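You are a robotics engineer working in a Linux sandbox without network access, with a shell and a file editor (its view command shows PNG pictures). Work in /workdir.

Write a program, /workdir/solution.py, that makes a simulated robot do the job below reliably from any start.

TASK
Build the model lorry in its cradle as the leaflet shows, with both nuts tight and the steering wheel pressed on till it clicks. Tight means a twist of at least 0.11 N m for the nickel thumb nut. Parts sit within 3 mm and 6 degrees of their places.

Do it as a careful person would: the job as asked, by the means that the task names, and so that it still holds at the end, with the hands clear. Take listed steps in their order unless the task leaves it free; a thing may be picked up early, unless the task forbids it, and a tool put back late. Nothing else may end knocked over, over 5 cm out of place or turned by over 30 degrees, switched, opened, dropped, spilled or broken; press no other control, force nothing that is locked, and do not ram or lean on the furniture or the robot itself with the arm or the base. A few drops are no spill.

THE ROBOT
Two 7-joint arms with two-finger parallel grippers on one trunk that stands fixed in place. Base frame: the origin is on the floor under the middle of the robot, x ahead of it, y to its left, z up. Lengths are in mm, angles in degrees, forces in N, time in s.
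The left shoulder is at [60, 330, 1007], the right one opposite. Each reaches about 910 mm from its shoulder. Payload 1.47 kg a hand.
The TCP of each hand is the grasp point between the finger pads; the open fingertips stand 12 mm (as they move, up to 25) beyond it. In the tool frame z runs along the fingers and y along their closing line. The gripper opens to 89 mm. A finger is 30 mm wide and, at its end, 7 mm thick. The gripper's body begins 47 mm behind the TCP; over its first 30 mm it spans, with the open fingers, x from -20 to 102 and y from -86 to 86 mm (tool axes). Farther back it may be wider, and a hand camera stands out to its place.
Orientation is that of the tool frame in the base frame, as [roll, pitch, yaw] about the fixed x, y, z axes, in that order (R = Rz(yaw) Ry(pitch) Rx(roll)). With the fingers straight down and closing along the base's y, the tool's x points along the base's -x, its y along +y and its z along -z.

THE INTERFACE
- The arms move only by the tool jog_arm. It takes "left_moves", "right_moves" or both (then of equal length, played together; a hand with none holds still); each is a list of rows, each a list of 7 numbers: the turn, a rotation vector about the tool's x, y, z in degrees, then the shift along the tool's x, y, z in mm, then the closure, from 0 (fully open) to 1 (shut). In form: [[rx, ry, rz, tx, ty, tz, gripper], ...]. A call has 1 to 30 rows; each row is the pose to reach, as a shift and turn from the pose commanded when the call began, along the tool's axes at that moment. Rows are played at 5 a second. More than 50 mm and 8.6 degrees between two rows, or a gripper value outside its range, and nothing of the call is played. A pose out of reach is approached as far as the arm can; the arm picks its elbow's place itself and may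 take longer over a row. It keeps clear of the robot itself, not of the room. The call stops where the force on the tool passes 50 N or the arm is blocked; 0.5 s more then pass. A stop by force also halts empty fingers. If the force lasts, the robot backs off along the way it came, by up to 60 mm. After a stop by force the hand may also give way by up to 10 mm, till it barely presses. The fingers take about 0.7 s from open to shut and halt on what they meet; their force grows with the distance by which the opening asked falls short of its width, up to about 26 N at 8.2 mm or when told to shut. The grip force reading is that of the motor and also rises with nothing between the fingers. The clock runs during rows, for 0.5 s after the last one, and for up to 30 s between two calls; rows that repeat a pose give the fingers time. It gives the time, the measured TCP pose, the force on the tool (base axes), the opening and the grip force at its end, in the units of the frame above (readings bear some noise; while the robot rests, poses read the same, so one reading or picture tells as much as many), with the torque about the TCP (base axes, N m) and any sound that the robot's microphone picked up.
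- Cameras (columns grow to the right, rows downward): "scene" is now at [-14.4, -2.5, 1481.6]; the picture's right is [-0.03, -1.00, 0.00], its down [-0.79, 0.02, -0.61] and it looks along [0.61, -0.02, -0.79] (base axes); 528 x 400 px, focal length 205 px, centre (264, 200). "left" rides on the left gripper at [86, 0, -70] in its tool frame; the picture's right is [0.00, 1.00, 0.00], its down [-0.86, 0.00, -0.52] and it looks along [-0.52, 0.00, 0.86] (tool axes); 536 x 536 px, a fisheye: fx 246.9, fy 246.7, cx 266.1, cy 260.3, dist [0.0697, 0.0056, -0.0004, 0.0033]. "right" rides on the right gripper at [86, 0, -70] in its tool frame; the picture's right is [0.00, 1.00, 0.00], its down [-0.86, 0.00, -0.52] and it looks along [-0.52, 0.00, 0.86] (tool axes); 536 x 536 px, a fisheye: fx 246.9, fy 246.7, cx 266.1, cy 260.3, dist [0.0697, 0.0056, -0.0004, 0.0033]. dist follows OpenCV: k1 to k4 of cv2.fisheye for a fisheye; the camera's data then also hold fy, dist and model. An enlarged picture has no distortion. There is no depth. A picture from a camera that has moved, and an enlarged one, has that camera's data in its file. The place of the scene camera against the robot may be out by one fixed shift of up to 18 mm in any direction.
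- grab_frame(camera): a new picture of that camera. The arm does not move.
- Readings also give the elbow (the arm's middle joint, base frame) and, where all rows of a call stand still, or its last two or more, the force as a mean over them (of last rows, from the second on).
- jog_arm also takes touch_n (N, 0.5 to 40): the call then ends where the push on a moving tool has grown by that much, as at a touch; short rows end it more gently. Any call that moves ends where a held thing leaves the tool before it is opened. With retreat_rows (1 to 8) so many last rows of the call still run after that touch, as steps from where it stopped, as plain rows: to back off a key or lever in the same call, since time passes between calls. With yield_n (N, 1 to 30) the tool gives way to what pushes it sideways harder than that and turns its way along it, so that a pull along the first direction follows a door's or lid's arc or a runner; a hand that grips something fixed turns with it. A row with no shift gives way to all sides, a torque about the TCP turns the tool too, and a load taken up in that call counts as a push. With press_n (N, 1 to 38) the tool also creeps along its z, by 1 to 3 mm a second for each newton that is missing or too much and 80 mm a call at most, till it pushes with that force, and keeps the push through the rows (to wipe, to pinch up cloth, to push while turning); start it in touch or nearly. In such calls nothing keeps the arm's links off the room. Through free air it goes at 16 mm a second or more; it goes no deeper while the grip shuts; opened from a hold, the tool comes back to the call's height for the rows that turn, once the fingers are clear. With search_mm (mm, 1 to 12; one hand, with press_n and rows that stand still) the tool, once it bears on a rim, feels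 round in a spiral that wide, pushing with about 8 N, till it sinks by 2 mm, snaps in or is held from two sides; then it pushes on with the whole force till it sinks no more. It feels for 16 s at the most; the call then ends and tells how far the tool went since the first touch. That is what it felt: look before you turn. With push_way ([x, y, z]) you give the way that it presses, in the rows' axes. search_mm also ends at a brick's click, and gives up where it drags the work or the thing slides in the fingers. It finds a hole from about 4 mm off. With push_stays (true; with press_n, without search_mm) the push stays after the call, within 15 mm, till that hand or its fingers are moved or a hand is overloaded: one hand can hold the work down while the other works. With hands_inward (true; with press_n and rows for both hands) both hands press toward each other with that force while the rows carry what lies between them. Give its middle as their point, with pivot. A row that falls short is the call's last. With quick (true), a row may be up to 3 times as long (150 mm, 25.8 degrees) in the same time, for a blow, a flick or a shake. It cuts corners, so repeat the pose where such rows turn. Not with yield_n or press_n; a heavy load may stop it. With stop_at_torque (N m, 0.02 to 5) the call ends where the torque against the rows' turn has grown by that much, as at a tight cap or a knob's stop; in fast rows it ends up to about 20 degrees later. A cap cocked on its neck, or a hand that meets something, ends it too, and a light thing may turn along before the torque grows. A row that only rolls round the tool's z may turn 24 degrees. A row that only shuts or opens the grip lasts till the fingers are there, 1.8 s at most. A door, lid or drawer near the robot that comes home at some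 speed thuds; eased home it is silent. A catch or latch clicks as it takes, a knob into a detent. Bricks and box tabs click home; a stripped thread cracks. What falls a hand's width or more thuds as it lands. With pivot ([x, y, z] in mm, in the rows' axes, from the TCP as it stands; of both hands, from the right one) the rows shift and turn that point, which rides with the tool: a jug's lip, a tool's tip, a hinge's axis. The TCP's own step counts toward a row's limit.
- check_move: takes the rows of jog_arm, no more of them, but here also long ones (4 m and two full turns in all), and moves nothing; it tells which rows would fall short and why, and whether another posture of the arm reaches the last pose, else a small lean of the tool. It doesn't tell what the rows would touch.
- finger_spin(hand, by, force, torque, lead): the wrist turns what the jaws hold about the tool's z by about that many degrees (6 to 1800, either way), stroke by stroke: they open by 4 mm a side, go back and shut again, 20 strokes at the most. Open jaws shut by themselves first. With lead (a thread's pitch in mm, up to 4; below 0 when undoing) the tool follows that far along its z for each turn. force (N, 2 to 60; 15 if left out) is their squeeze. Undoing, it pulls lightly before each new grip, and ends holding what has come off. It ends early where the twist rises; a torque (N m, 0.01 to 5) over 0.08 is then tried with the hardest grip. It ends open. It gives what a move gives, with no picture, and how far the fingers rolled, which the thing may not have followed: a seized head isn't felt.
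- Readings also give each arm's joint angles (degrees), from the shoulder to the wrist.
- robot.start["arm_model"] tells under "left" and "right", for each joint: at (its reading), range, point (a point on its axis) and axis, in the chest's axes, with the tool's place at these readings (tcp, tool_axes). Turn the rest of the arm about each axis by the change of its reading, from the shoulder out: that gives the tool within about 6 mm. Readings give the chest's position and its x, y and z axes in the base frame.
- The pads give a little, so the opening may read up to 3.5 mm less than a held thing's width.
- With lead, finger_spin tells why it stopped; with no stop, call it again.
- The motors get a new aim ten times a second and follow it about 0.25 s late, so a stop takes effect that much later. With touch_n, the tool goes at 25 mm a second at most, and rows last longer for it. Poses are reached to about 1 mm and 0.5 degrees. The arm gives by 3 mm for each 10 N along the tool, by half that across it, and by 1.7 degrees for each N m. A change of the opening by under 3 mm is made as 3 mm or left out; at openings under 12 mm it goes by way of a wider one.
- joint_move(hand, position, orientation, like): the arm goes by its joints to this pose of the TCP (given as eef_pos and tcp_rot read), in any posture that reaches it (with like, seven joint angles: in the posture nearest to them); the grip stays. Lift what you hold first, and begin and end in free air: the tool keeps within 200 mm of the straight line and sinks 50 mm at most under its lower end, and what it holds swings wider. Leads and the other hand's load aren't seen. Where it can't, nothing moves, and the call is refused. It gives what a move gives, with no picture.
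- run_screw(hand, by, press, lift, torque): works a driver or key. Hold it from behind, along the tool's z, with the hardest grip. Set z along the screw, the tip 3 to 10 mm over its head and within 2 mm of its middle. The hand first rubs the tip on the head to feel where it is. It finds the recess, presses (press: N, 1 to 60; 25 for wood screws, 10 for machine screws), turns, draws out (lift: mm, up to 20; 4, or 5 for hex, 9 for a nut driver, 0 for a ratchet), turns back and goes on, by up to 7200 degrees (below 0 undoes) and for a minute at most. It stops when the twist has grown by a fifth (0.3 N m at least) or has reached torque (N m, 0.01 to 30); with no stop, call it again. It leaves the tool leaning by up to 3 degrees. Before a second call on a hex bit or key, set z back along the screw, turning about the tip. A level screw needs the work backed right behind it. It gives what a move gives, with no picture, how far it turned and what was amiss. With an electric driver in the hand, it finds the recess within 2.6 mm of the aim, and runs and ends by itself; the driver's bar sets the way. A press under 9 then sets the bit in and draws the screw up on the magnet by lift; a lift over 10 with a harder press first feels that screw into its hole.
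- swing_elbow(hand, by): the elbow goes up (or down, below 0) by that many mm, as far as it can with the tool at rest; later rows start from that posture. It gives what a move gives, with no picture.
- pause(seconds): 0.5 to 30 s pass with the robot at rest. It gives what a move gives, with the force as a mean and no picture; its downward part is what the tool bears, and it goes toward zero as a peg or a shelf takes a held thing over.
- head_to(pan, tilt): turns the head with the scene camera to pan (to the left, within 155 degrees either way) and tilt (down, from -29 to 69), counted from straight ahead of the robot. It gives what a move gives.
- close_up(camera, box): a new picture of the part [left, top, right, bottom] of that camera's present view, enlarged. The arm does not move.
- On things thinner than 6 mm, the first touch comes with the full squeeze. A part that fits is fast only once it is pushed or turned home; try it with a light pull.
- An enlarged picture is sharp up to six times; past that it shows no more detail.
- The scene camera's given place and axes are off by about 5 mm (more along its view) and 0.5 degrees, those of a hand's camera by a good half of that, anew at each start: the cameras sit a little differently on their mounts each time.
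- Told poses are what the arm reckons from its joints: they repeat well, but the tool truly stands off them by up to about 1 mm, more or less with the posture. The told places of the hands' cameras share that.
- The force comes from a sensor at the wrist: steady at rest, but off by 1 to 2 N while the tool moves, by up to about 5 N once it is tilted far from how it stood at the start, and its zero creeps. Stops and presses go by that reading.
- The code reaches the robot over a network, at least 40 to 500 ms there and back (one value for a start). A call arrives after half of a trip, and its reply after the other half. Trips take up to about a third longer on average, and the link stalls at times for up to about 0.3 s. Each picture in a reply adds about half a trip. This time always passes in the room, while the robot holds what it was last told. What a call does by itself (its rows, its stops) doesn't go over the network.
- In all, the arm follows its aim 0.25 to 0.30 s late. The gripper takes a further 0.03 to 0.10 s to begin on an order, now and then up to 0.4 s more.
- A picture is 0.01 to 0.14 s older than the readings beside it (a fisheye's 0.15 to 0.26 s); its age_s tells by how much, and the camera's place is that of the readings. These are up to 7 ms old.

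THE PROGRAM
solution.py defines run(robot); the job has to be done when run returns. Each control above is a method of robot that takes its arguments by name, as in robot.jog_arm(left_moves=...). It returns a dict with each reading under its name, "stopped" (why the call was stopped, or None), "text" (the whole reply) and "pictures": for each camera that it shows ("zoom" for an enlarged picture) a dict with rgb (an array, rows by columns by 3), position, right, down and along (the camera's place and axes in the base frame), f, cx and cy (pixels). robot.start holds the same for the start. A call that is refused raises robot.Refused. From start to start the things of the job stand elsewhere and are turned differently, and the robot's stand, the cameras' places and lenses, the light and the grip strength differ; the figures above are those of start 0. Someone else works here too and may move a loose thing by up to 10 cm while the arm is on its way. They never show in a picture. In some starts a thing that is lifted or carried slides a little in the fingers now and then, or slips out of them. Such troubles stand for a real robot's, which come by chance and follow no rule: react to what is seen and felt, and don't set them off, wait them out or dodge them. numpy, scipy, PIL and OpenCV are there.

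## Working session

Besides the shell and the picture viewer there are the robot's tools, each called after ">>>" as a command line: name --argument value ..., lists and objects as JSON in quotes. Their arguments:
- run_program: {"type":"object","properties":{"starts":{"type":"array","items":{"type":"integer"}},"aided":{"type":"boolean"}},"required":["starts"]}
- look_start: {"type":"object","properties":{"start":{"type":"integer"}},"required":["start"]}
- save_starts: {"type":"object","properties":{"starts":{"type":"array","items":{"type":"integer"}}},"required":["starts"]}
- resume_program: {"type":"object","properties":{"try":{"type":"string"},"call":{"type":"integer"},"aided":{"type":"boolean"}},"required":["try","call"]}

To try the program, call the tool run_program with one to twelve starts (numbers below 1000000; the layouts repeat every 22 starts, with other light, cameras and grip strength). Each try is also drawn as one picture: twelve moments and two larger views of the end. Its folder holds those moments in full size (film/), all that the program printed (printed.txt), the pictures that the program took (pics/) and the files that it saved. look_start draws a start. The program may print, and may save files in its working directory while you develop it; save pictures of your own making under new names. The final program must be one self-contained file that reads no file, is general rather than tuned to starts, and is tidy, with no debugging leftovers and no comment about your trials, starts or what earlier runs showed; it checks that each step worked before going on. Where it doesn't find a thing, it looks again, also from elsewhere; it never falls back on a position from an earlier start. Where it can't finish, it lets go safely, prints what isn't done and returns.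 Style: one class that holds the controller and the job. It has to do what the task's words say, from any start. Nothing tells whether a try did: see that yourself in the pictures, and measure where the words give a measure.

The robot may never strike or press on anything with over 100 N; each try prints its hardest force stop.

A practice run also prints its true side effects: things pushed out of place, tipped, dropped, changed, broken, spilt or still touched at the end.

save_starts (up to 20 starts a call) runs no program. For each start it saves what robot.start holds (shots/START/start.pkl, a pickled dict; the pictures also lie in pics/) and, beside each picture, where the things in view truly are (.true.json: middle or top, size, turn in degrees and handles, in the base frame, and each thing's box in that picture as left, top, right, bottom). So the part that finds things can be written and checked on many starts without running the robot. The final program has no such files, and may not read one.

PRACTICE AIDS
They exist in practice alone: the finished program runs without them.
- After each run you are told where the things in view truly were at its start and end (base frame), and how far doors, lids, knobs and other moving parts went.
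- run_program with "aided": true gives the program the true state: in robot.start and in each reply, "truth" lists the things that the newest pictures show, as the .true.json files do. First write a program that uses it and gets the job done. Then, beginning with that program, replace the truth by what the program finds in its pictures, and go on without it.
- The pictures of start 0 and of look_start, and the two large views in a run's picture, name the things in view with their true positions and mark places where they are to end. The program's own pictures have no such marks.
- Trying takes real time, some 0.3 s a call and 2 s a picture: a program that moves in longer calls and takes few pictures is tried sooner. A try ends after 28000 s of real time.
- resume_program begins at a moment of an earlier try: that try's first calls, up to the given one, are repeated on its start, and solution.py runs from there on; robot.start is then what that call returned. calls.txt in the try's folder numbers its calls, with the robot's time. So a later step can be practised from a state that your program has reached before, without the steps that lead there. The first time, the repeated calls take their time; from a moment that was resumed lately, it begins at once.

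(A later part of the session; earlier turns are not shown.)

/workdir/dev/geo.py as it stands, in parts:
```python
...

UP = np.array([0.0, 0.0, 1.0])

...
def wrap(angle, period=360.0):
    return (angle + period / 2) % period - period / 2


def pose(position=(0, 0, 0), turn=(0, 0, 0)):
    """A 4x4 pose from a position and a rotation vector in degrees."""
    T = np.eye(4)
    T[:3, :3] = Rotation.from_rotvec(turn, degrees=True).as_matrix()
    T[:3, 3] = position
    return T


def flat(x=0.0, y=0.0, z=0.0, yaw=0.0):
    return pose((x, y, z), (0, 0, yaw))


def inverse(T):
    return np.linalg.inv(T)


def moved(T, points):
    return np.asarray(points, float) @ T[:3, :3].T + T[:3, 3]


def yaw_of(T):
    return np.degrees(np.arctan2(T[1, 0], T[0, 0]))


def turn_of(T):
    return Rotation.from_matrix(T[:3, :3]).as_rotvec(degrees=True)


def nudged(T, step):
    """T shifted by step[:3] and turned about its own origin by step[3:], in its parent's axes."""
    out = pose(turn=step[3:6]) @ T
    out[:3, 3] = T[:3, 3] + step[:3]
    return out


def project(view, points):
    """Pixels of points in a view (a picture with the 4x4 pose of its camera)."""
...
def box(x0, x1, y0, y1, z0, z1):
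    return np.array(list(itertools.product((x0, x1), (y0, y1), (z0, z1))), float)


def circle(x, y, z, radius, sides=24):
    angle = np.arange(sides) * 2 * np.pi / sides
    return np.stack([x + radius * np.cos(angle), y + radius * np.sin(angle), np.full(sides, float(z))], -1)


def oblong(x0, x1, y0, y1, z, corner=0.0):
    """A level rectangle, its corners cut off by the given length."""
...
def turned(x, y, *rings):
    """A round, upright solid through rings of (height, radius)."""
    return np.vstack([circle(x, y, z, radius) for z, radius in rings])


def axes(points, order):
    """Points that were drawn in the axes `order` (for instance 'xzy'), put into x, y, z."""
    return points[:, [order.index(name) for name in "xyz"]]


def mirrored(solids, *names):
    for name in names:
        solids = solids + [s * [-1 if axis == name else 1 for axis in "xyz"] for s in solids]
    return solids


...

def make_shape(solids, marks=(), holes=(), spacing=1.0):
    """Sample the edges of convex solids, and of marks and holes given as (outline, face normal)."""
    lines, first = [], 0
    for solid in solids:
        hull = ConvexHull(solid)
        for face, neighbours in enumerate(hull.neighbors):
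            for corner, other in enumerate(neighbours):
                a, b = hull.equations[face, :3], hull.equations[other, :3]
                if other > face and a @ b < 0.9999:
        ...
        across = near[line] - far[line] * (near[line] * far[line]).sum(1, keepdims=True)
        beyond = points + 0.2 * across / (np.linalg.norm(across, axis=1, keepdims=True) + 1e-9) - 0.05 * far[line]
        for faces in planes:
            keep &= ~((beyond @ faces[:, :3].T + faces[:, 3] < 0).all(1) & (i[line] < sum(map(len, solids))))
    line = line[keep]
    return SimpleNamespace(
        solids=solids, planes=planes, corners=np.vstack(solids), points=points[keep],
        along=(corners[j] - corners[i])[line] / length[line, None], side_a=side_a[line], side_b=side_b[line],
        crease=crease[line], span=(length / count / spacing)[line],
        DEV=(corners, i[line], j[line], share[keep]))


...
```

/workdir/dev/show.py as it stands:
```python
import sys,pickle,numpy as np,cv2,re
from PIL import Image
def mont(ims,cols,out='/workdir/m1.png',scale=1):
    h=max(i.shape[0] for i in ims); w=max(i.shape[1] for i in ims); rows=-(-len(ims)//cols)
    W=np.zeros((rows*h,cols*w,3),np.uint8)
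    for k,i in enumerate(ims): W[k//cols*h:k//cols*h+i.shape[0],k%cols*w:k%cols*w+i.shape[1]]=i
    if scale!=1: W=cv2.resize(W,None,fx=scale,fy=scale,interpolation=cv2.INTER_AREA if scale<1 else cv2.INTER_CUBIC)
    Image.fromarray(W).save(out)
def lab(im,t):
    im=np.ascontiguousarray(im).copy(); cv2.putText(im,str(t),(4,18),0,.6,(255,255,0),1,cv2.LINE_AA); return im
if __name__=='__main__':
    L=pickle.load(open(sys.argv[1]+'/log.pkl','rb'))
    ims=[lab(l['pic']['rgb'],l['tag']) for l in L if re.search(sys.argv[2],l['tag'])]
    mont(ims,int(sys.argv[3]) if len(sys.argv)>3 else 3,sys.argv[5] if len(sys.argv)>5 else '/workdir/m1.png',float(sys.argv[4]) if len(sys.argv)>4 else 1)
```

```bash
cd /workdir
python3 dev/dims.py
```

```text
cradle 19 score 0.60 [482.15  45.26 739.7 ] yaw 89.86 offsd [0.17 0.19 0.22] L=108.20 W=52.13 ch=2.46 a0=68.04 a1=-26.06 a2=-69.03 ci=10.85 ct=15.11 co=20.11 cb=19.75 y0=25.02 y1=44.02 h=5.84 lx0=-0.17 lx1=44.12 ly0=36.92 ly1=49.21 bx=123.00 by=8.94 bz=3.88
wheel 8 score 0.54 [326.88 272.09 739.38] yaw -119.02 offsd [0.09 0.15 0.13] R=18.91 yi=27.45 yo=37.20 rs=15.51 ts=0.93 hub=23.18 hr=4.03 ar=1.97
chassis 27 score 0.84 [330.3  -20.53 739.81] yaw 78.23 offsd [0.21 0.2  0.22] L=100.86 W=21.86 H=22.87 fl=8.91 s0=-22.00 s1=-74.01 sh=19.06 cx=38.03 chh=21.72 px=19.03 py=9.03 b0=60.03 b1=80.02 rx=95.03 ry=10.03 ph=9.02 hr=2.02 cr=3.48 pr=2.01 sr=2.49 fz=15.32
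bed 11 score 0.57 [ 354.42 -245.87  739.85] yaw 15.64 offsd [0.27 0.29 0.16] L=54.97 W=28.97 z0=8.44 H=10.01 pw=7.29 gl=4.59 gt=-0.09 gw=5.22 sx=25.97 sr=2.69 hr=1.92 e=0.02
nut 5 score 0.60 [481.98 -95.04 739.72] yaw -0.90 offsd [0.19 0.2  0.11] R=9.69 hr=2.73
rack 5 score 0.60 [ 536.35 -187.5   739.75] yaw -91.57 offsd [0.31 0.47 0.31] L=54.30 W=71.75 H=4.00 t=0.91 sl=46.55 el=20.64 bl=16.10 bo=4.62 bh=11.72 sp=35.94
seat 5 score 0.82 [602.07 108.65 739.83] yaw 92.39 offsd [0.17 0.17 0.18] D=6.01 W=15.95 h=12.68 c=1.97 bi=-1.95 e=0.94 hy=9.05 hx=-0.06 hr=2.34
bonnet 8 score 0.85 [469.62 209.68 739.84] yaw 16.25 offsd [0.15 0.05 0.11] L=18.98 W=16.06 h=23.65 w=8.02 c=0.14 z0=7.75 z1=19.88 sw=0.63
radiator 8 score 0.89 [373.37 143.76 739.82] yaw 4.01 offsd [0.15 0.22 0.18] L=5.06 W=17.96 h=27.84 w=9.03 c=0.08 z0=3.84 z1=25.87 sw=0.83 cr=2.62 ct=38.23 p=3.00
steer 7 score 0.85 [312.06 176.95 739.72] yaw -1.97 offsd [0.13 0.12 0.08] R=9.53 z0=6.73 z1=8.11 rt=8.76 ri=7.43 hr=2.47 hub=4.23
cab 7 score 0.72 [620.78 -10.07 739.77] yaw 70.84 offsd [0.42 0.17 0.44] L=19.90 W=23.99 t=1.34 f=5.96 sw=15.03 s0=32.23 s1=53.13 ew=17.94 e0=39.01 e1=53.00 hz=16.31 hr=2.03
roof 8 score 0.76 [479.19 290.52 739.59] yaw 162.28 offsd [0.17 0.13 0.21] L=22.04 W=26.05 z0=7.75 z1=12.15 c=2.13 e=1.80 l=18.98 w=22.97
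```

View /workdir/m1.png

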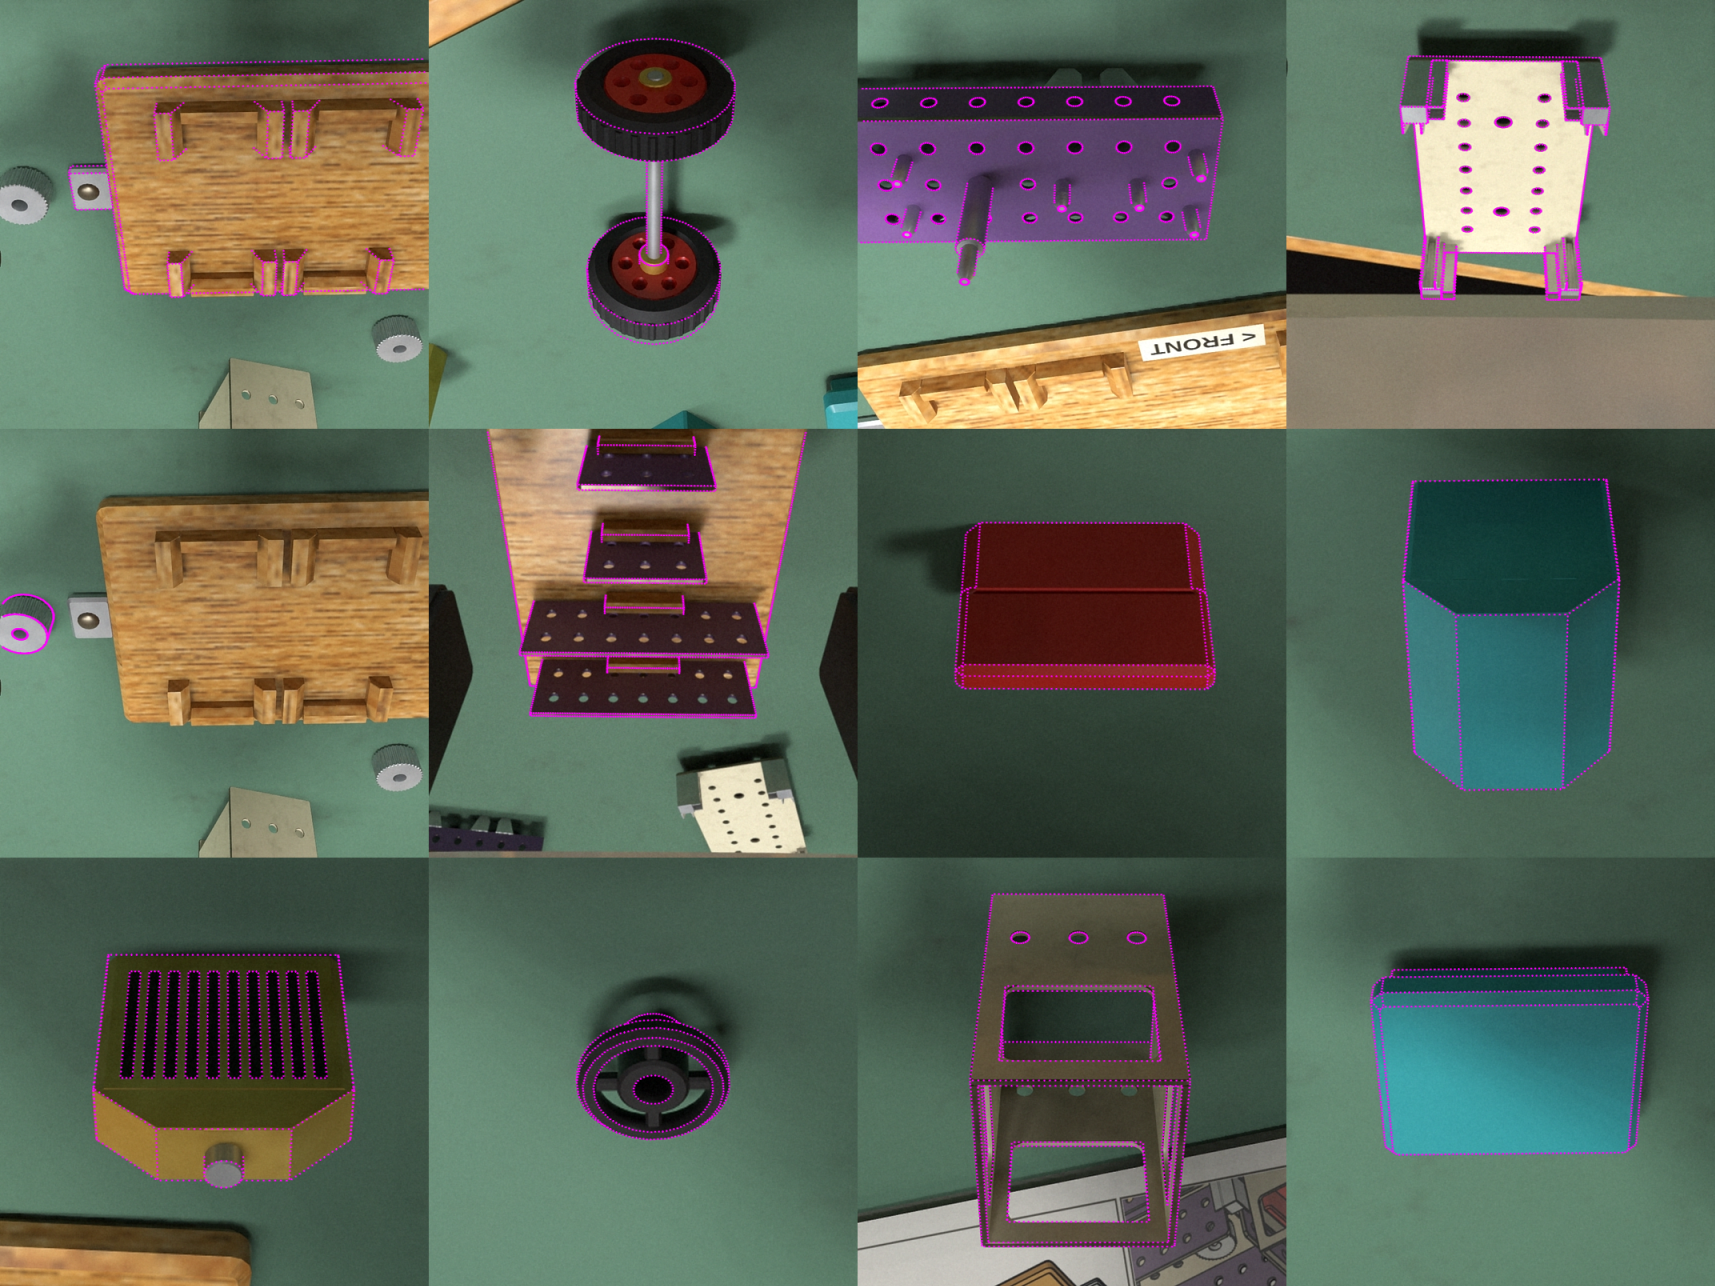

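```bash
cd /workdir; mkdir -p src; python3 - <<'EOF'
s=open('dev/geo.py').read()
s=s.replace('''        crease=crease[line], span=(length / count / spacing)[line],
        DEV=(corners, i[line], j[line], share[keep]))''','''        crease=crease[line], span=(length / count / spacing)[line],
        cloud=np.vstack([points[keep], *map(skin_of, solids, planes)]))''')
s=s.replace('''def make_shape(''','''def skin_of(solid, faces, spacing=3.5):
    """Points of a lattice that lie just inside the surface of a convex solid."""
    ticks = [np.linspace(low, high, int((high - low) / spacing) + 2) for low, high in zip(solid.min(0), solid.max(0))]
    points = np.stack(np.meshgrid(*ticks), -1).reshape(-1, 3)
    height = (points @ faces[:, :3].T + faces[:, 3]).max(1)
    return points[(height < 0.05) & (height > -2)]


def make_shape(''')
s=s.replace('UP = np.array([0.0, 0.0, 1.0])','AHEAD, LEFT, UP = np.eye(3)')
open('src/1_geo.py','w').write(s)
EOF
cat > src/2_parts.py <<'EOF'


# ---------------------------------------------------------------- the kit
# Each thing has its origin in the middle of its underside; x points to the lorry's front.

AXLES = (68, -26, -69)
STUDS = (-22, -74)
PITCH = 12.7


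def pin(x, y, z, height, radius=2.0):
    return turned(x, y, (z, radius), (z + height - 2.2, radius), (z + height, radius - 1))


def side_holes(places, half_width):
    return [(axes(circle(x, z, side * half_width, 2, 12), "xzy"), side * LEFT) for x, z in places for side in (-1, 1)]


def gabled(length, width, eaves, ridge_width, ridge):
    return [np.vstack([box(-length, length, -width, width, 0, eaves),
                       oblong(-length, length, -ridge_width, ridge_width, ridge)])]


def cradle_shape():
    base = np.vstack([oblong(-108, 108, -52, 52, 0, 2.5), oblong(-108, 108, -52, 52, 7.5, 2.5),
                      oblong(-105.6, 105.6, -49.6, 49.6, 10, 1.6)])
    chocks = mirrored([np.vstack([oblong(11, 20, 25, 44, 10), oblong(15, 20, 25, 44, 16)])], "x", "y")
    solids = [base, *mirrored([box(108, 123, -9, 9, 0, 4)], "x"), *(s + x * AHEAD for s in chocks for x in AXLES)]
    return make_shape(solids, marks=[(oblong(0, 44, 37, 49, 10), UP)], spacing=1.5)


def holder_shape():
    blocks = [box(-16, 16, y - 4.6, y + 4.6, 4, 11.7) for y in (-54, -18, 18, 54)]
    return make_shape([box(-54.2, 54.2, -71.8, 71.8, 0, 4), *blocks], spacing=1.5)


def wheel_set_shape():
    wheel = [turned(0, 0, (27.4, 15.5), (28.4, 19), (36.2, 19), (37.2, 15.5)), turned(0, 0, (23.2, 4), (27.4, 4))]
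    solids = [*mirrored(wheel, "z"), turned(0, 0, (-23.2, 2), (23.2, 2))]
    return make_shape([axes(solid, "xzy") + 19 * UP for solid in solids])


def chassis_shape():
    solids = [box(-101, 101, -22, 22, 9, 23), turned(38, 0, (23, 3.5), (45, 3.5)), pin(38, 0, 45, 9),
              *(pin(x, 0, 23, 19, 2.5) for x in STUDS), pin(60, 0, 23, 9), pin(80, 0, 23, 9),
              *mirrored([pin(19, 9, 23, 9), pin(95, 10, 23, 9)], "y")]
    holes = [(circle(PITCH * i, PITCH * j, 23, 2, 12), UP)
             for i in range(-7, 8) for j in (-1, 0, 1) if j or i not in (-6, -2, 3, 5, 6)]
    return make_shape(solids, holes=holes + side_holes([(PITCH * i, 15.3) for i in range(-7, 8)], 22))


def bed_shape():
    post = [box(47.7, 55, 21.7, 29, 10, 26)]
    for inset in (0, 5):
        post += [box(43.1, 47.7, 28.5 - inset, 28.8 - inset, 10, 26), box(54.5 - inset, 54.8 - inset, 17.1, 21.7, 10, 26)]
    holes = [(circle(PITCH * i, PITCH * j, 10, 2, 12), UP) for i in range(-3, 4) for j in (-1, 1)]
    holes += [(circle(x, 0, 10, 2.7, 12), UP) for x in (-26, 26)]
    return make_shape([box(-55, 55, -29, 29, 8.5, 10), *mirrored(post, "x", "y")], holes=holes)


def nut_shape():
    holes = [(circle(0, 0, 10, 2.7, 16), UP), (circle(0, 0, 0, 2.7, 16), -UP)]
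    return make_shape([turned(0, 0, (0, 9.7), (10, 9.7))], holes=holes, spacing=0.5)


def board_shape(length, columns):
    plate = axes(np.vstack([oblong(-length, length, 0, 28, y, 1) for y in (-0.9, 0.9)]), "xzy")
    places = [(PITCH * i, 14 + PITCH * j) for i in range(-columns, columns + 1) for j in (-0.5, 0.5)]
    return make_shape([plate], holes=side_holes(places, 0.9), spacing=0.7)


def seat_shape():
    cushion = np.vstack([oblong(-6, 6, -16, 16, z, 2) for z in (0, 12.7)])
    back = np.vstack([oblong(-6, -2, -16, 16, 12.7, 1), oblong(-6, -2, -16, 16, 26, 1), oblong(-5, -3, -15, 15, 27)])
    holes = [(circle(0, y, z, 2.3, 16), normal) for y in (-9, 9) for z, normal in ((12.7, UP), (0, -UP))]
    return make_shape([cushion, back], holes=holes, spacing=0.6)


def bonnet_shape():
    slits = [(axes(oblong(x - 0.63, x + 0.63, 7.8, 19.9, 16 * side), "xzy"), side * LEFT)
             for x in range(-12, 13, 4) for side in (-1, 1)]
    return make_shape(gabled(19, 16, 23.7, 8, 31), marks=slits, spacing=0.8)


def radiator_shape():
    slits = [(axes(oblong(y - 0.83, y + 0.83, 3.9, 25.9, 5 * side), "yzx"), side * AHEAD)
             for y in np.arange(-13.5, 14, 3) for side in (-1, 1)]
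    return make_shape([*gabled(5, 18, 27.9, 9, 35), turned(0, 0, (35, 2.6), (38.2, 2.6))], marks=slits, spacing=0.8)


def steering_wheel_shape():
    solids = [turned(0, 0, (6.7, 9.5), (8.1, 9.5), (9, 8.75)), turned(0, 0, (0, 4.2), (6.7, 4.2))]
    return make_shape(solids, holes=[(circle(0, 0, 9, 7.4), UP), (circle(0, 0, 9, 2.5, 16), UP)], spacing=0.5)


def cab_shape():
    side = [box(-20, 20, 22.7, 24, 0, 32.2), box(-20, 20, 22.7, 24, 53, 58), *mirrored([box(15, 20, 22.7, 24, 32.2, 53)], "x")]
    end = [box(18.7, 20, -22.7, 22.7, 6, 39), box(18.7, 20, -22.7, 22.7, 53, 58), *mirrored([box(18.7, 20, 18, 22.7, 39, 53)], "y")]
    return make_shape(mirrored(side, "y") + mirrored(end, "x"), holes=side_holes([(PITCH * i, 16.3) for i in (-1, 0, 1)], 24))


def roof_shape():
    lid = np.vstack([oblong(-22, 22, -26, 26, 8, 2.1), oblong(-22, 22, -26, 26, 12.15, 2.1), oblong(-20.2, 20.2, -24.2, 24.2, 14, 0.8)])
    return make_shape([lid, box(-18.6, 18.6, -22.6, 22.6, 2, 8)], spacing=0.8)


def turns(axis, angles, height=0.0):
    """Poses that turn a thing about an axis through the point at that height over its origin."""
    return np.array([flat(z=height) @ pose(turn=angle * axis) @ flat(z=-height) for angle in angles])


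def combined(first, second):
    return (first[:, None] @ second).reshape(-1, 4, 4)


def make_kind(name, shape, colour, count=1, alike=(0,), widths=()):
    """alike: the turns about z that leave it as it was; widths: (yaw of the closing line, width) of its holds."""
    return SimpleNamespace(name=name, shape=shape, colour=colour, count=count, alike=turns(UP, alike),
                           period=360 / len(alike), widths=widths)


HALF_TURN, ANY_TURN = (0, 180), range(0, 360, 15)
CRADLE = make_kind("cradle", cradle_shape(), "wood")
HOLDER = make_kind("board holder", holder_shape(), "wood", alike=HALF_TURN)
WHEEL_SET = make_kind("wheel set", wheel_set_shape(), "black", 3, HALF_TURN, [(0, 4)])
CHASSIS = make_kind("chassis", chassis_shape(), "purple", widths=[(90, 44)])
BED = make_kind("load bed", bed_shape(), "cream", 1, HALF_TURN, [(90, 58)])
NUT = make_kind("nut", nut_shape(), "nickel", 2, ANY_TURN, [(90, 19.4)])
END_BOARD = make_kind("end board", board_shape(20.7, 1), "purple", 2, HALF_TURN, [(90, 1.8), (0, 41.4)])
SIDE_BOARD = make_kind("side board", board_shape(46.6, 3), "purple", 2, HALF_TURN, [(90, 1.8)])
SEAT = make_kind("seat", seat_shape(), "red", widths=[(90, 32), (0, 12)])
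BONNET = make_kind("bonnet", bonnet_shape(), "teal", 1, HALF_TURN, [(90, 32), (0, 38)])
RADIATOR = make_kind("radiator", radiator_shape(), "brass", 1, HALF_TURN, [(90, 36), (0, 10)])
STEERING_WHEEL = make_kind("steering wheel", steering_wheel_shape(), "black", 1, ANY_TURN, [(90, 19)])
CAB = make_kind("cab", cab_shape(), "cream", 1, HALF_TURN, [(90, 48), (0, 40)])
ROOF = make_kind("roof", roof_shape(), "teal", 1, HALF_TURN, [(90, 52), (0, 44)])
EOF
cat > src/5_class.py <<'EOF'


# ---------------------------------------------------------------- the arms

HANDS = ("left", "right")
FULL_OPENING = 89.0
CAMERA_OFFSET = np.array([86.0, 0.0, -70.0])


def tool_pose(position, yaw, lean=0.0, side=0.0):
    """The tool pointing down with its camera side towards yaw; lean swings the fingertips that way."""
    T = flat(*position)
    T[:3, :3] = Rotation.from_euler("xyz", (180 + side, -lean, yaw), degrees=True).as_matrix()
    return T


def angles_of(tool):
    roll, pitch, yaw = Rotation.from_matrix(tool[:3, :3]).as_euler("xyz", degrees=True)
    return np.array([yaw, -pitch, wrap(roll - 180)])


def heading(vector):
    return np.degrees(np.arctan2(vector[..., 1], vector[..., 0]))


def between(start, end, step=45.0, turn=8.0):
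    """Poses along the straight way from start to end, no farther apart than step and turn."""
    shift, spin = end[:3, 3] - start[:3, 3], turn_of(end @ inverse(start))
    count = int(max(np.linalg.norm(shift) / step, np.linalg.norm(spin) / turn)) + 1
    return [nudged(start, np.r_[shift, spin] * i / count) for i in range(1, count + 1)]


def stretch_of(shoulder, tools):
    """How far the wrist is from the shoulder for tool poses; the straight arm gives 649."""
    offset = tools[..., :3, 3] - 247 * tools[..., :3, 2] - shoulder
    along = (offset * tools[..., :3, 2]).sum(-1)
    return np.hypot(along, np.sqrt((offset ** 2).sum(-1) - along ** 2) - 76)


def view_of(picture):
    T = flat(*picture["position"])
    T[:3, :3] = Rotation.from_matrix(np.array([picture[name] for name in ("right", "down", "along")]).T).as_matrix()
    return SimpleNamespace(rgb=picture["rgb"], pose=T, fx=picture["f"], fy=picture.get("fy", picture["f"]),
                           cx=picture["cx"], cy=picture["cy"], dist=picture.get("dist"))


class LorryBuilder:
    def __init__(self, robot):
        self.robot = robot
        self.readings = dict(robot.start)
        self.shoulder = {hand: np.add(robot.start["chest position"], robot.start["arm_model"][hand]["point"][0])
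                         for hand in HANDS}
        self.lens = {hand: view_of(robot.start["pictures"][hand]) for hand in HANDS}
        self.mount = {hand: inverse(self.tool(hand)) @ self.lens[hand].pose for hand in HANDS}
        self.mount_error = {hand: np.eye(4) for hand in HANDS}
        self.opening = {hand: FULL_OPENING for hand in HANDS}

    # ------------------------------------------------------------ talking to the robot

    def call(self, name, **arguments):
        reply = getattr(self.robot, name)(**arguments)
        self.readings.update(reply)
        return reply

    def tool(self, hand):
        T = flat(*self.readings[hand + "_eef_pos"])
        T[:3, :3] = Rotation.from_euler("xyz", self.readings[hand + "_tcp_rot"], degrees=True).as_matrix()
        return T

    def play(self, hand, poses, opening=None, **options):
        """Go through the poses; gives the last reply, which is that of a stop if there was one."""
        if opening is not None:
            self.opening[hand] = opening
        closure = float(np.clip(1 - self.opening[hand] / FULL_OPENING, 0, 1))
        for first in range(0, len(poses), 30):
            steps = inverse(self.tool(hand)) @ np.array(poses[first:first + 30])
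            rows = [[*map(float, turn_of(step)), *map(float, step[:3, 3]), closure] for step in steps]
            reply = self.call("jog_arm", **{hand + "_moves": rows}, **options)
            if reply["stopped"]:
                break
        return reply

    def picture(self, hand, point=None, size=None):
        """A picture by the hand's camera: all of it, or `size` mm across round a point."""
        if point is None:
            view = view_of(self.call("grab_frame", camera=hand)["pictures"][hand])
        else:
            lens = SimpleNamespace(**{**vars(self.lens[hand]), "pose": self.tool(hand) @ self.mount[hand]})
            half = np.arctan2(size / 2, np.linalg.norm(point - lens.pose[:3, 3])) * lens.fx
            middle = np.clip(project(lens, [point])[0], half, np.array(lens.rgb.shape[1::-1]) - half)
            corners = [int(round(value)) for value in (*(middle - half), *(middle + half))]
            view = view_of(self.call("close_up", camera=hand, box=corners)["pictures"]["zoom"])
        view.tool = view.pose @ inverse(self.mount[hand])
        view.pose = view.pose @ self.mount_error[hand]
        return view

    # ------------------------------------------------------------ moving

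    def bearing(self, hand, tools):
        return heading(tools[..., :3, 3] - self.shoulder[hand])

    def within_reach(self, hand, tool):
        """The pose, drawn towards or pushed away from the shoulder as far as the arm needs."""
        outward = flat(yaw=self.bearing(hand, tool))[:3, 0]
        while stretch_of(self.shoulder[hand], tool) > 635 and (tool[:3, 3] - self.shoulder[hand]) @ outward > 300:
            tool = flat(*-5 * outward) @ tool
        while (tool[:3, 3] - 247 * tool[:3, 2] - self.shoulder[hand]) @ outward < 200:
            tool = flat(*5 * outward) @ tool
        return tool

    def sweep(self, hand, start, end):
        """Poses from start to end that keep the wrist away from the end of its roll."""
        roll = self.readings[hand + "_joint angles"][6] * (1 if hand == "left" else -1)
        first, last = angles_of(start), angles_of(end)
        first[0] = self.bearing(hand, start) + roll + wrap(first[0] - self.bearing(hand, start) - roll)
        last[0] = self.bearing(hand, end) + wrap(last[0] - self.bearing(hand, end))
        shift = end[:3, 3] - start[:3, 3]
        count = int(max(np.linalg.norm(shift) / 42, np.linalg.norm(last - first) / 7.5)) + 1
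        shares = np.arange(1, count) / count
        return [self.within_reach(hand, tool_pose(start[:3, 3] + shift * s, *(first + (last - first) * s))) for s in shares] + [end]

    def follow(self, hand, stations, opening=None, **options):
        stations = [self.tool(hand), *stations]
        poses = [T for start, end in zip(stations, stations[1:]) for T in between(start, end)]
        return self.play(hand, poses, opening, **options)
EOF
cat > dev/harness.py <<'EOF'
import sys,glob,types,time,pickle,numpy as np
sys.path.insert(0,'/workdir/dev')
def load():
    src=''.join(open(f).read() for f in sorted(glob.glob('/workdir/src/*.py')))
    m=types.ModuleType('job'); import linecache; linecache.cache['job.py']=(len(src),None,src.splitlines(True),'job.py')
    exec(compile(src,'job.py','exec'),m.__dict__); return m
class Spy:
    def __init__(s,r):
        s.r=r; s.start=r.start; s.Refused=r.Refused; s.out=open('log.txt','w',buffering=1); s.n=0; s.t0=time.time()
    def log(s,*a): print(*a,file=s.out)
    def __getattr__(s,name):
        def f(**k):
            t=time.time(); s.n+=1
            try: r=getattr(s.r,name)(**k)
            except Exception as e: s.log(s.n,name,'REFUSED',e); raise
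            h=k.get('hand') or k.get('camera') or ('left' if 'left_moves' in k else 'right'); s.last=r
            opt={a:b for a,b in k.items() if 'moves' not in a and a not in('hand','camera','position','orientation','like')}
            if h+'_eef_pos' in r:
                extra={a:b for a,b in r.items() if not a.startswith(('left_','right_','chest','head')) and a not in('t','text','stopped','pictures','truth')}
                s.log(s.n,'%.0f/%.0f'%(time.time()-s.t0,r['t']),name[:5],h[0],len(k.get(h+'_moves',[])),opt or '',r[h+'_eef_pos'],r[h+'_tcp_rot'],'w',r[h+'_gripper_width'],'F',r[h+'_force'],np.round(r[h+'_joint angles']).astype(int).tolist(),(r['stopped'] or '')[:70],extra or '')
            elif name=='check_move': s.log(s.n,'check',r['text'][:200])
            return r
        return f
EOF
cat > solution.py <<'EOF'
import sys; sys.path.insert(0,'/workdir/dev')
import harness,pickle,os,numpy as np
def run(robot):
    J=harness.load(); spy=harness.Spy(robot); b=J.LorryBuilder(spy)
    s=int(os.getcwd().split('start')[-1].split('_')[0])%22
    C=pickle.load(open('/workdir/dev/cradles.pkl','rb'))[s]; C=J.flat(C[0,3],C[1,3],740,J.yaw_of(C))
    def park(h):
        az=20 if h=='left' else -60; p=b.shoulder[h]+J.flat(yaw=az)[:3,0]*300; p[2]=1100
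        return J.tool_pose(p,az)
    for h in J.HANDS:
        T=b.tool(h); T[2,3]=max(T[2,3],1100)
        b.follow(h,[T]+b.sweep(h,T,park(h)))
        az=b.bearing(h,park(h)); 
        b.call('joint_move',hand=h,position=b.readings[h+'_eef_pos'],orientation=b.readings[h+'_tcp_rot'],like=[float(-az if h=='left' else az),0,0,90,0,60,0])
    views=[]
    tiles=[J.moved(C,[x,y,10]) for x,y in((245,80),(245,-180),(-15,-150),(-15,80),(-275,-110),(-275,100))]
    for h in J.HANDS:
        mine=[p for p in tiles if min(J.HANDS,key=lambda k:np.linalg.norm(p-b.shoulder[k]))==h]
        for p in mine:
            az=J.heading(p-b.shoulder[h]); T=J.tool_pose(p+350*J.UP-65*J.flat(yaw=az)[:3,0],az,15); T=b.within_reach(h,T)
            b.follow(h,b.sweep(h,b.tool(h),T)+[T])
            spy.log('err',np.round(b.tool(h)[:3,3]-T[:3,3],1))
            views.append((h,b.picture(h),b.picture(h,p,400)))
        if mine: b.follow(h,b.sweep(h,b.tool(h),park(h)))
    pickle.dump(views,open(f'/workdir/dev/survey{s}.pkl','wb'))
EOF
python3 -c "
import sys,time; sys.path.insert(0,'dev'); import harness; t=time.time(); J=harness.load(); print(time.time()-t,[(k.name,len(k.shape.cloud)) for k in vars(J).values() if hasattr(k,'shape') and hasattr(k,'name')])"
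```

```text
0.5677216053009033 [('cradle', 7132), ('board holder', 4474), ('wheel set', 3187), ('chassis', 8112), ('load bed', 4156), ('nut', 938), ('end board', 968), ('side board', 1948), ('seat', 1269), ('bonnet', 1604), ('radiator', 2148), ('steering wheel', 1026), ('cab', 3736), ('roof', 1840)]
```

>>> run_program --starts '[5,7]'

```text
start 5: the program ran to its end; ended at 34 s after 23 calls; force stops 0; side effects: none; picture: runs/008_start5/film.png
truly, at the start (base frame, mm): wheel set middle [411.0, -91.0, 759.0], turned -84.0 degrees; wheel set middle [281.0, -92.0, 759.0], turned -97.0 degrees; wheel set middle [315.0, -186.0, 759.0], turned -67.0 degrees; lorry chassis middle [298.0, -337.0, 767.0], turned -90.0 degrees; brass radiator middle [237.0, -159.0, 757.0], turned 176.0 degrees; teal bonnet middle [558.0, -267.0, 755.0], turned -37.0 degrees; red seat middle [231.0, -348.0, 753.0], turned 135.0 degrees; cream cab middle [578.0, -78.0, 769.0], turned -141.0 degrees; teal cab roof middle [523.0, -192.0, 747.0], turned -92.0 degrees; load bed middle [324.0, -582.0, 753.0], turned -118.0 degrees; side board middle [427.0, -591.0, 758.0], turned -72.0 degrees; side board middle [461.0, -580.0, 758.0], turned -72.0 degrees; end board middle [495.0, -568.0, 758.0], turned -72.0 degrees; end board middle [529.0, -557.0, 758.0], turned -72.0 degrees; steering wheel middle [365.0, -33.0, 744.0], turned -117.0 degrees; nickel thumb nut middle [384.0, -717.0, 745.0], turned 180.0 degrees
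truly, at the end (base frame, mm): wheel set middle [411.0, -91.0, 759.0], turned -84.0 degrees; wheel set middle [281.0, -92.0, 759.0], turned -97.0 degrees; wheel set middle [315.0, -186.0, 759.0], turned -67.0 degrees; lorry chassis middle [298.0, -337.0, 767.0], turned -90.0 degrees; brass radiator middle [237.0, -159.0, 757.0], turned 176.0 degrees; teal bonnet middle [558.0, -267.0, 755.0], turned -37.0 degrees; red seat middle [231.0, -348.0, 753.0], turned 135.0 degrees; cream cab middle [578.0, -78.0, 769.0], turned -141.0 degrees; teal cab roof middle [523.0, -192.0, 747.0], turned -92.0 degrees; load bed middle [324.0, -582.0, 753.0], turned -118.0 degrees; side board middle [427.0, -591.0, 758.0], turned -72.0 degrees; side board middle [461.0, -580.0, 758.0], turned -72.0 degrees; end board middle [495.0, -568.0, 758.0], turned -72.0 degrees; end board middle [529.0, -557.0, 758.0], turned -72.0 degrees; steering wheel middle [365.0, -33.0, 744.0], turned -117.0 degrees; nickel thumb nut middle [384.0, -717.0, 745.0], turned 180.0 degrees

start 7: the program ran to its end; ended at 49 s after 25 calls; force stops 0; side effects: none; picture: runs/008_start7/film.png
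truly, at the start (base frame, mm): wheel set middle [353.0, 255.0, 759.0], turned 128.0 degrees; wheel set middle [306.0, 188.0, 759.0], turned -129.0 degrees; wheel set middle [491.0, 334.0, 759.0], turned -63.0 degrees; lorry chassis middle [518.0, 41.0, 767.0], turned -46.0 degrees; brass radiator middle [495.0, 127.0, 757.0], turned -135.0 degrees; teal bonnet middle [455.0, 189.0, 755.0], turned -41.0 degrees; red seat middle [395.0, 165.0, 753.0], turned -96.0 degrees; cream cab middle [623.0, 307.0, 769.0], turned -172.0 degrees; teal cab roof middle [769.0, 189.0, 747.0], turned -52.0 degrees; load bed middle [698.0, -134.0, 753.0], turned -8.0 degrees; side board middle [789.0, -1.0, 758.0], turned -44.0 degrees; side board middle [814.0, 25.0, 758.0], turned -44.0 degrees; end board middle [839.0, 51.0, 758.0], turned -44.0 degrees; end board middle [863.0, 77.0, 758.0], turned -44.0 degrees; steering wheel middle [528.0, 222.0, 744.0], turned -168.0 degrees; nickel thumb nut middle [529.0, -57.0, 745.0], turned 92.0 degrees
truly, at the end (base frame, mm): wheel set middle [353.0, 255.0, 759.0], turned 128.0 degrees; wheel set middle [306.0, 188.0, 759.0], turned -129.0 degrees; wheel set middle [491.0, 334.0, 759.0], turned -63.0 degrees; lorry chassis middle [518.0, 41.0, 767.0], turned -46.0 degrees; brass radiator middle [495.0, 127.0, 757.0], turned -135.0 degrees; teal bonnet middle [455.0, 189.0, 755.0], turned -41.0 degrees; red seat middle [395.0, 165.0, 753.0], turned -96.0 degrees; cream cab middle [623.0, 307.0, 769.0], turned -172.0 degrees; teal cab roof middle [769.0, 189.0, 747.0], turned -52.0 degrees; load bed middle [698.0, -134.0, 753.0], turned -8.0 degrees; side board middle [789.0, -1.0, 758.0], turned -44.0 degrees; side board middle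 [814.0, 25.0, 758.0], turned -44.0 degrees; end board middle [839.0, 51.0, 758.0], turned -44.0 degrees; end board middle [863.0, 77.0, 758.0], turned -44.0 degrees; steering wheel middle [528.0, 222.0, 744.0], turned -168.0 degrees; nickel thumb nut middle [529.0, -57.0, 745.0], turned 92.0 degrees
```

```bash
cd /workdir; cut -c1-220 runs/008_start5/log.txt runs/008_start7/log.txt; python3 -c "
import pickle,sys
sys.path.insert(0,'dev')
from show import *
ims=[]
for s in (5,7):
    ims+=[lab(z.rgb,f'{s}{h}') for h,f,z in pickle.load(open(f'dev/survey{s}.pkl','rb'))]
mont(ims,4,scale=.75)"
```

```text
1 2/7 jog_a l 29  [341.4, 432.6, 1099.6] [-179.8, 0.1, 20.1] w 88.9 F [-0.1, 0.2, 0.0] [-16, -34, -2, 126, -2, 88, 2]  {"left joints allow a turn about the tool's z of": [260.0, -260.0]}
2 2/8 joint l 0  [341.3, 432.9, 1099.7] [-179.9, 0.0, 20.1] w 88.9 F [0.0, -0.1, -0.1] [-10, -34, -7, 126, -4, 89, 5]  
3 3/12 jog_a r 18  [209.6, -589.7, 1100.1] [-179.8, -0.1, -59.8] w 88.9 F [0.1, 0.2, 0.3] [-38, -36, -15, 126, -8, 89, 9]  {"right joints allow a turn about the tool's z of": [240.0, -260.0]}
4 3/14 joint r 0  [209.5, -589.6, 1100.3] [-179.8, -0.1, -59.9] w 88.9 F [-0.1, 0.2, 0.1] [-73, -35, 9, 126, 5, 89, -6]  
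5 4/18 jog_a r 15  [297.2, -150.5, 1100.1] [-180.0, -15.0, 37.3] w 88.9 F [-0.5, -0.5, 0.3] [-25, -63, 31, 135, 38, 92, -39]  {"right joints allow a turn about the tool's z of": [180.0, -250.0]}
err [-0.7  0.   0.1]
8 6/21 jog_a r 8  [549.6, -135.0, 1099.6] [-180.0, -14.9, 21.6] w 88.9 F [-0.1, -0.5, 0.1] [-71, -24, 77, 101, 29, 71, -20]  {"right joints allow a turn about the tool's z of": [210.0, -170.0]}
err [ 0.2 -1.  -0.4]
11 8/24 jog_a r 7  [516.4, -365.1, 1100.0] [180.0, -15.1, -4.3] w 88.9 F [0.1, -0.3, 0.1] [-71, -30, 52, 115, 29, 71, -22]  {"right joints allow a turn about the tool's z of": [220.0, -170.0]}
err [-0.1 -0.   0. ]
14 10/26 jog_a r 6  [321.6, -366.9, 1100.3] [-179.7, -15.2, -8.0] w 88.9 F [-0.1, -0.4, 0.1] [-55, -63, 22, 139, 29, 89, -32]  {"right joints allow a turn about the tool's z of": [260.0, -270.0]}
err [0.  0.3 0.3]
17 11/29 jog_a r 8  [486.4, -597.0, 1100.3] [179.8, -14.9, -31.9] w 88.9 F [0.0, 0.3, -0.1] [-84, -11, 47, 107, 10, 66, -7]  {"right joints allow a turn about the tool's z of": [210.0, -170.0]}
err [-1.2 -1.   0.3]
20 13/32 jog_a r 6  [289.6, -582.0, 1099.4] [179.9, -14.9, -48.2] w 88.9 F [0.2, -0.1, -0.5] [-82, -44, 22, 133, 20, 74, -18]  {"right joints allow a turn about the tool's z of": [240.0, -240.0]}
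err [ 0.4  1.3 -0.6]
23 14/34 jog_a r 3  [209.8, -590.4, 1100.3] [-179.8, -0.4, -60.0] w 88.9 F [-0.3, 0.3, 0.3] [-89, -37, 19, 126, 12, 90, -14]  {"right joints allow a turn about the tool's z of": [240.0, -260.0]}
1 2/7 jog_a l 28  [341.3, 433.1, 1099.7] [179.8, -0.1, 20.1] w 88.8 F [-0.3, 0.0, 0.0] [9, -37, -19, 126, -11, 90, 13]  {"left joints allow a turn about the tool's z of": [260.0, -260.0]}
2 2/9 joint l 0  [341.3, 433.1, 1099.4] [179.9, -0.2, 20.2] w 88.8 F [-0.1, 0.0, 0.2] [-38, -35, 12, 126, 7, 89, -8]  
3 4/16 jog_a r 30  [253.1, -504.2, 1099.6] [-179.7, 0.1, -16.5] w 88.8 F [0.2, 0.2, -0.2] [-25, -43, -11, 130, -7, 92, -16]  {"right joints allow a turn about the tool's z of": [290.0, -250.0]}
4 4/18 jog_a r 6  [210.2, -589.7, 1100.4] [179.8, -0.2, -60.0] w 88.8 F [-0.1, 0.1, -0.4] [-39, -36, -14, 126, -8, 89, 10]  {"right joints allow a turn about the tool's z of": [240.0, -260.0]}
5 5/19 joint r 0  [210.2, -589.8, 1101.0] [179.8, -0.3, -59.9] w 88.8 F [0.0, -0.1, 0.0] [-39, -36, -14, 126, -8, 89, 9]  
6 5/21 jog_a l 7  [337.6, 258.0, 1100.6] [-180.0, -15.0, -14.5] w 88.8 F [-0.2, 0.0, 0.4] [-19, -54, 19, 138, 21, 81, -22]  {"left joints allow a turn about the tool's z of": [260.0, -260.0]}
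err [-0.5 -0.2  0.6]
9 7/25 jog_a l 7  [521.7, 414.2, 1098.4] [179.8, -15.0, 10.3] w 88.8 F [-0.2, -0.3, -0.3] [-36, -15, 22, 114, 8, 65, -6]  {"left joints allow a turn about the tool's z of": [170.0, -220.0]}
err [ 0.9  0.  -1.6]
12 9/28 jog_a l 7  [683.0, 231.2, 1099.7] [180.0, -14.7, -8.9] w 88.8 F [-0.4, -0.3, 0.3] [-19, 23, 38, 74, -16, 73, 9]  {"left joints allow a turn about the tool's z of": [200.0, -170.0]}
err [-0.4  0.1 -0.3]
15 11/32 jog_a l 7  [526.4, 88.2, 1099.7] [-179.7, -15.1, -27.7] w 88.8 F [-0.1, -0.5, 0.2] [-19, -4, 45, 103, 4, 65, -3]  {"left joints allow a turn about the tool's z of": [170.0, -180.0]}
err [-0.9  0.1 -0.3]
18 12/35 jog_a l 6  [703.1, 86.3, 1100.0] [179.7, -15.1, -20.6] w 88.8 F [0.8, -0.2, 0.1] [3, 40, 37, 48, -25, 82, 10]  {"left joints allow a turn about the tool's z of": [190.0, -170.0]}
err [0.8 0.9 0. ]
21 14/39 jog_a l 12  [341.7, 432.4, 1100.7] [179.9, 0.2, 20.1] w 88.8 F [0.2, -0.2, -0.6] [-39, -35, 13, 125, 7, 89, -8]  {"left joints allow a turn about the tool's z of": [260.0, -260.0]}
22 15/44 jog_a r 17  [693.0, -157.8, 1101.4] [180.0, -15.1, 15.4] w 88.8 F [-0.4, 0.2, 0.2] [-1, 27, 24, 65, -12, 75, 6]  {"right joints allow a turn about the tool's z of": [180.0, -190.0]}
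err [ 0.8 -0.9  1.4]
25 18/49 jog_a r 16  [207.7, -588.9, 1100.2] [180.0, 0.1, -60.1] w 88.8 F [-0.1, -0.2, -0.1] [-39, -36, -14, 126, -8, 90, 10]  {"right joints allow a turn about the tool's z of": [240.0, -260.0]}
```

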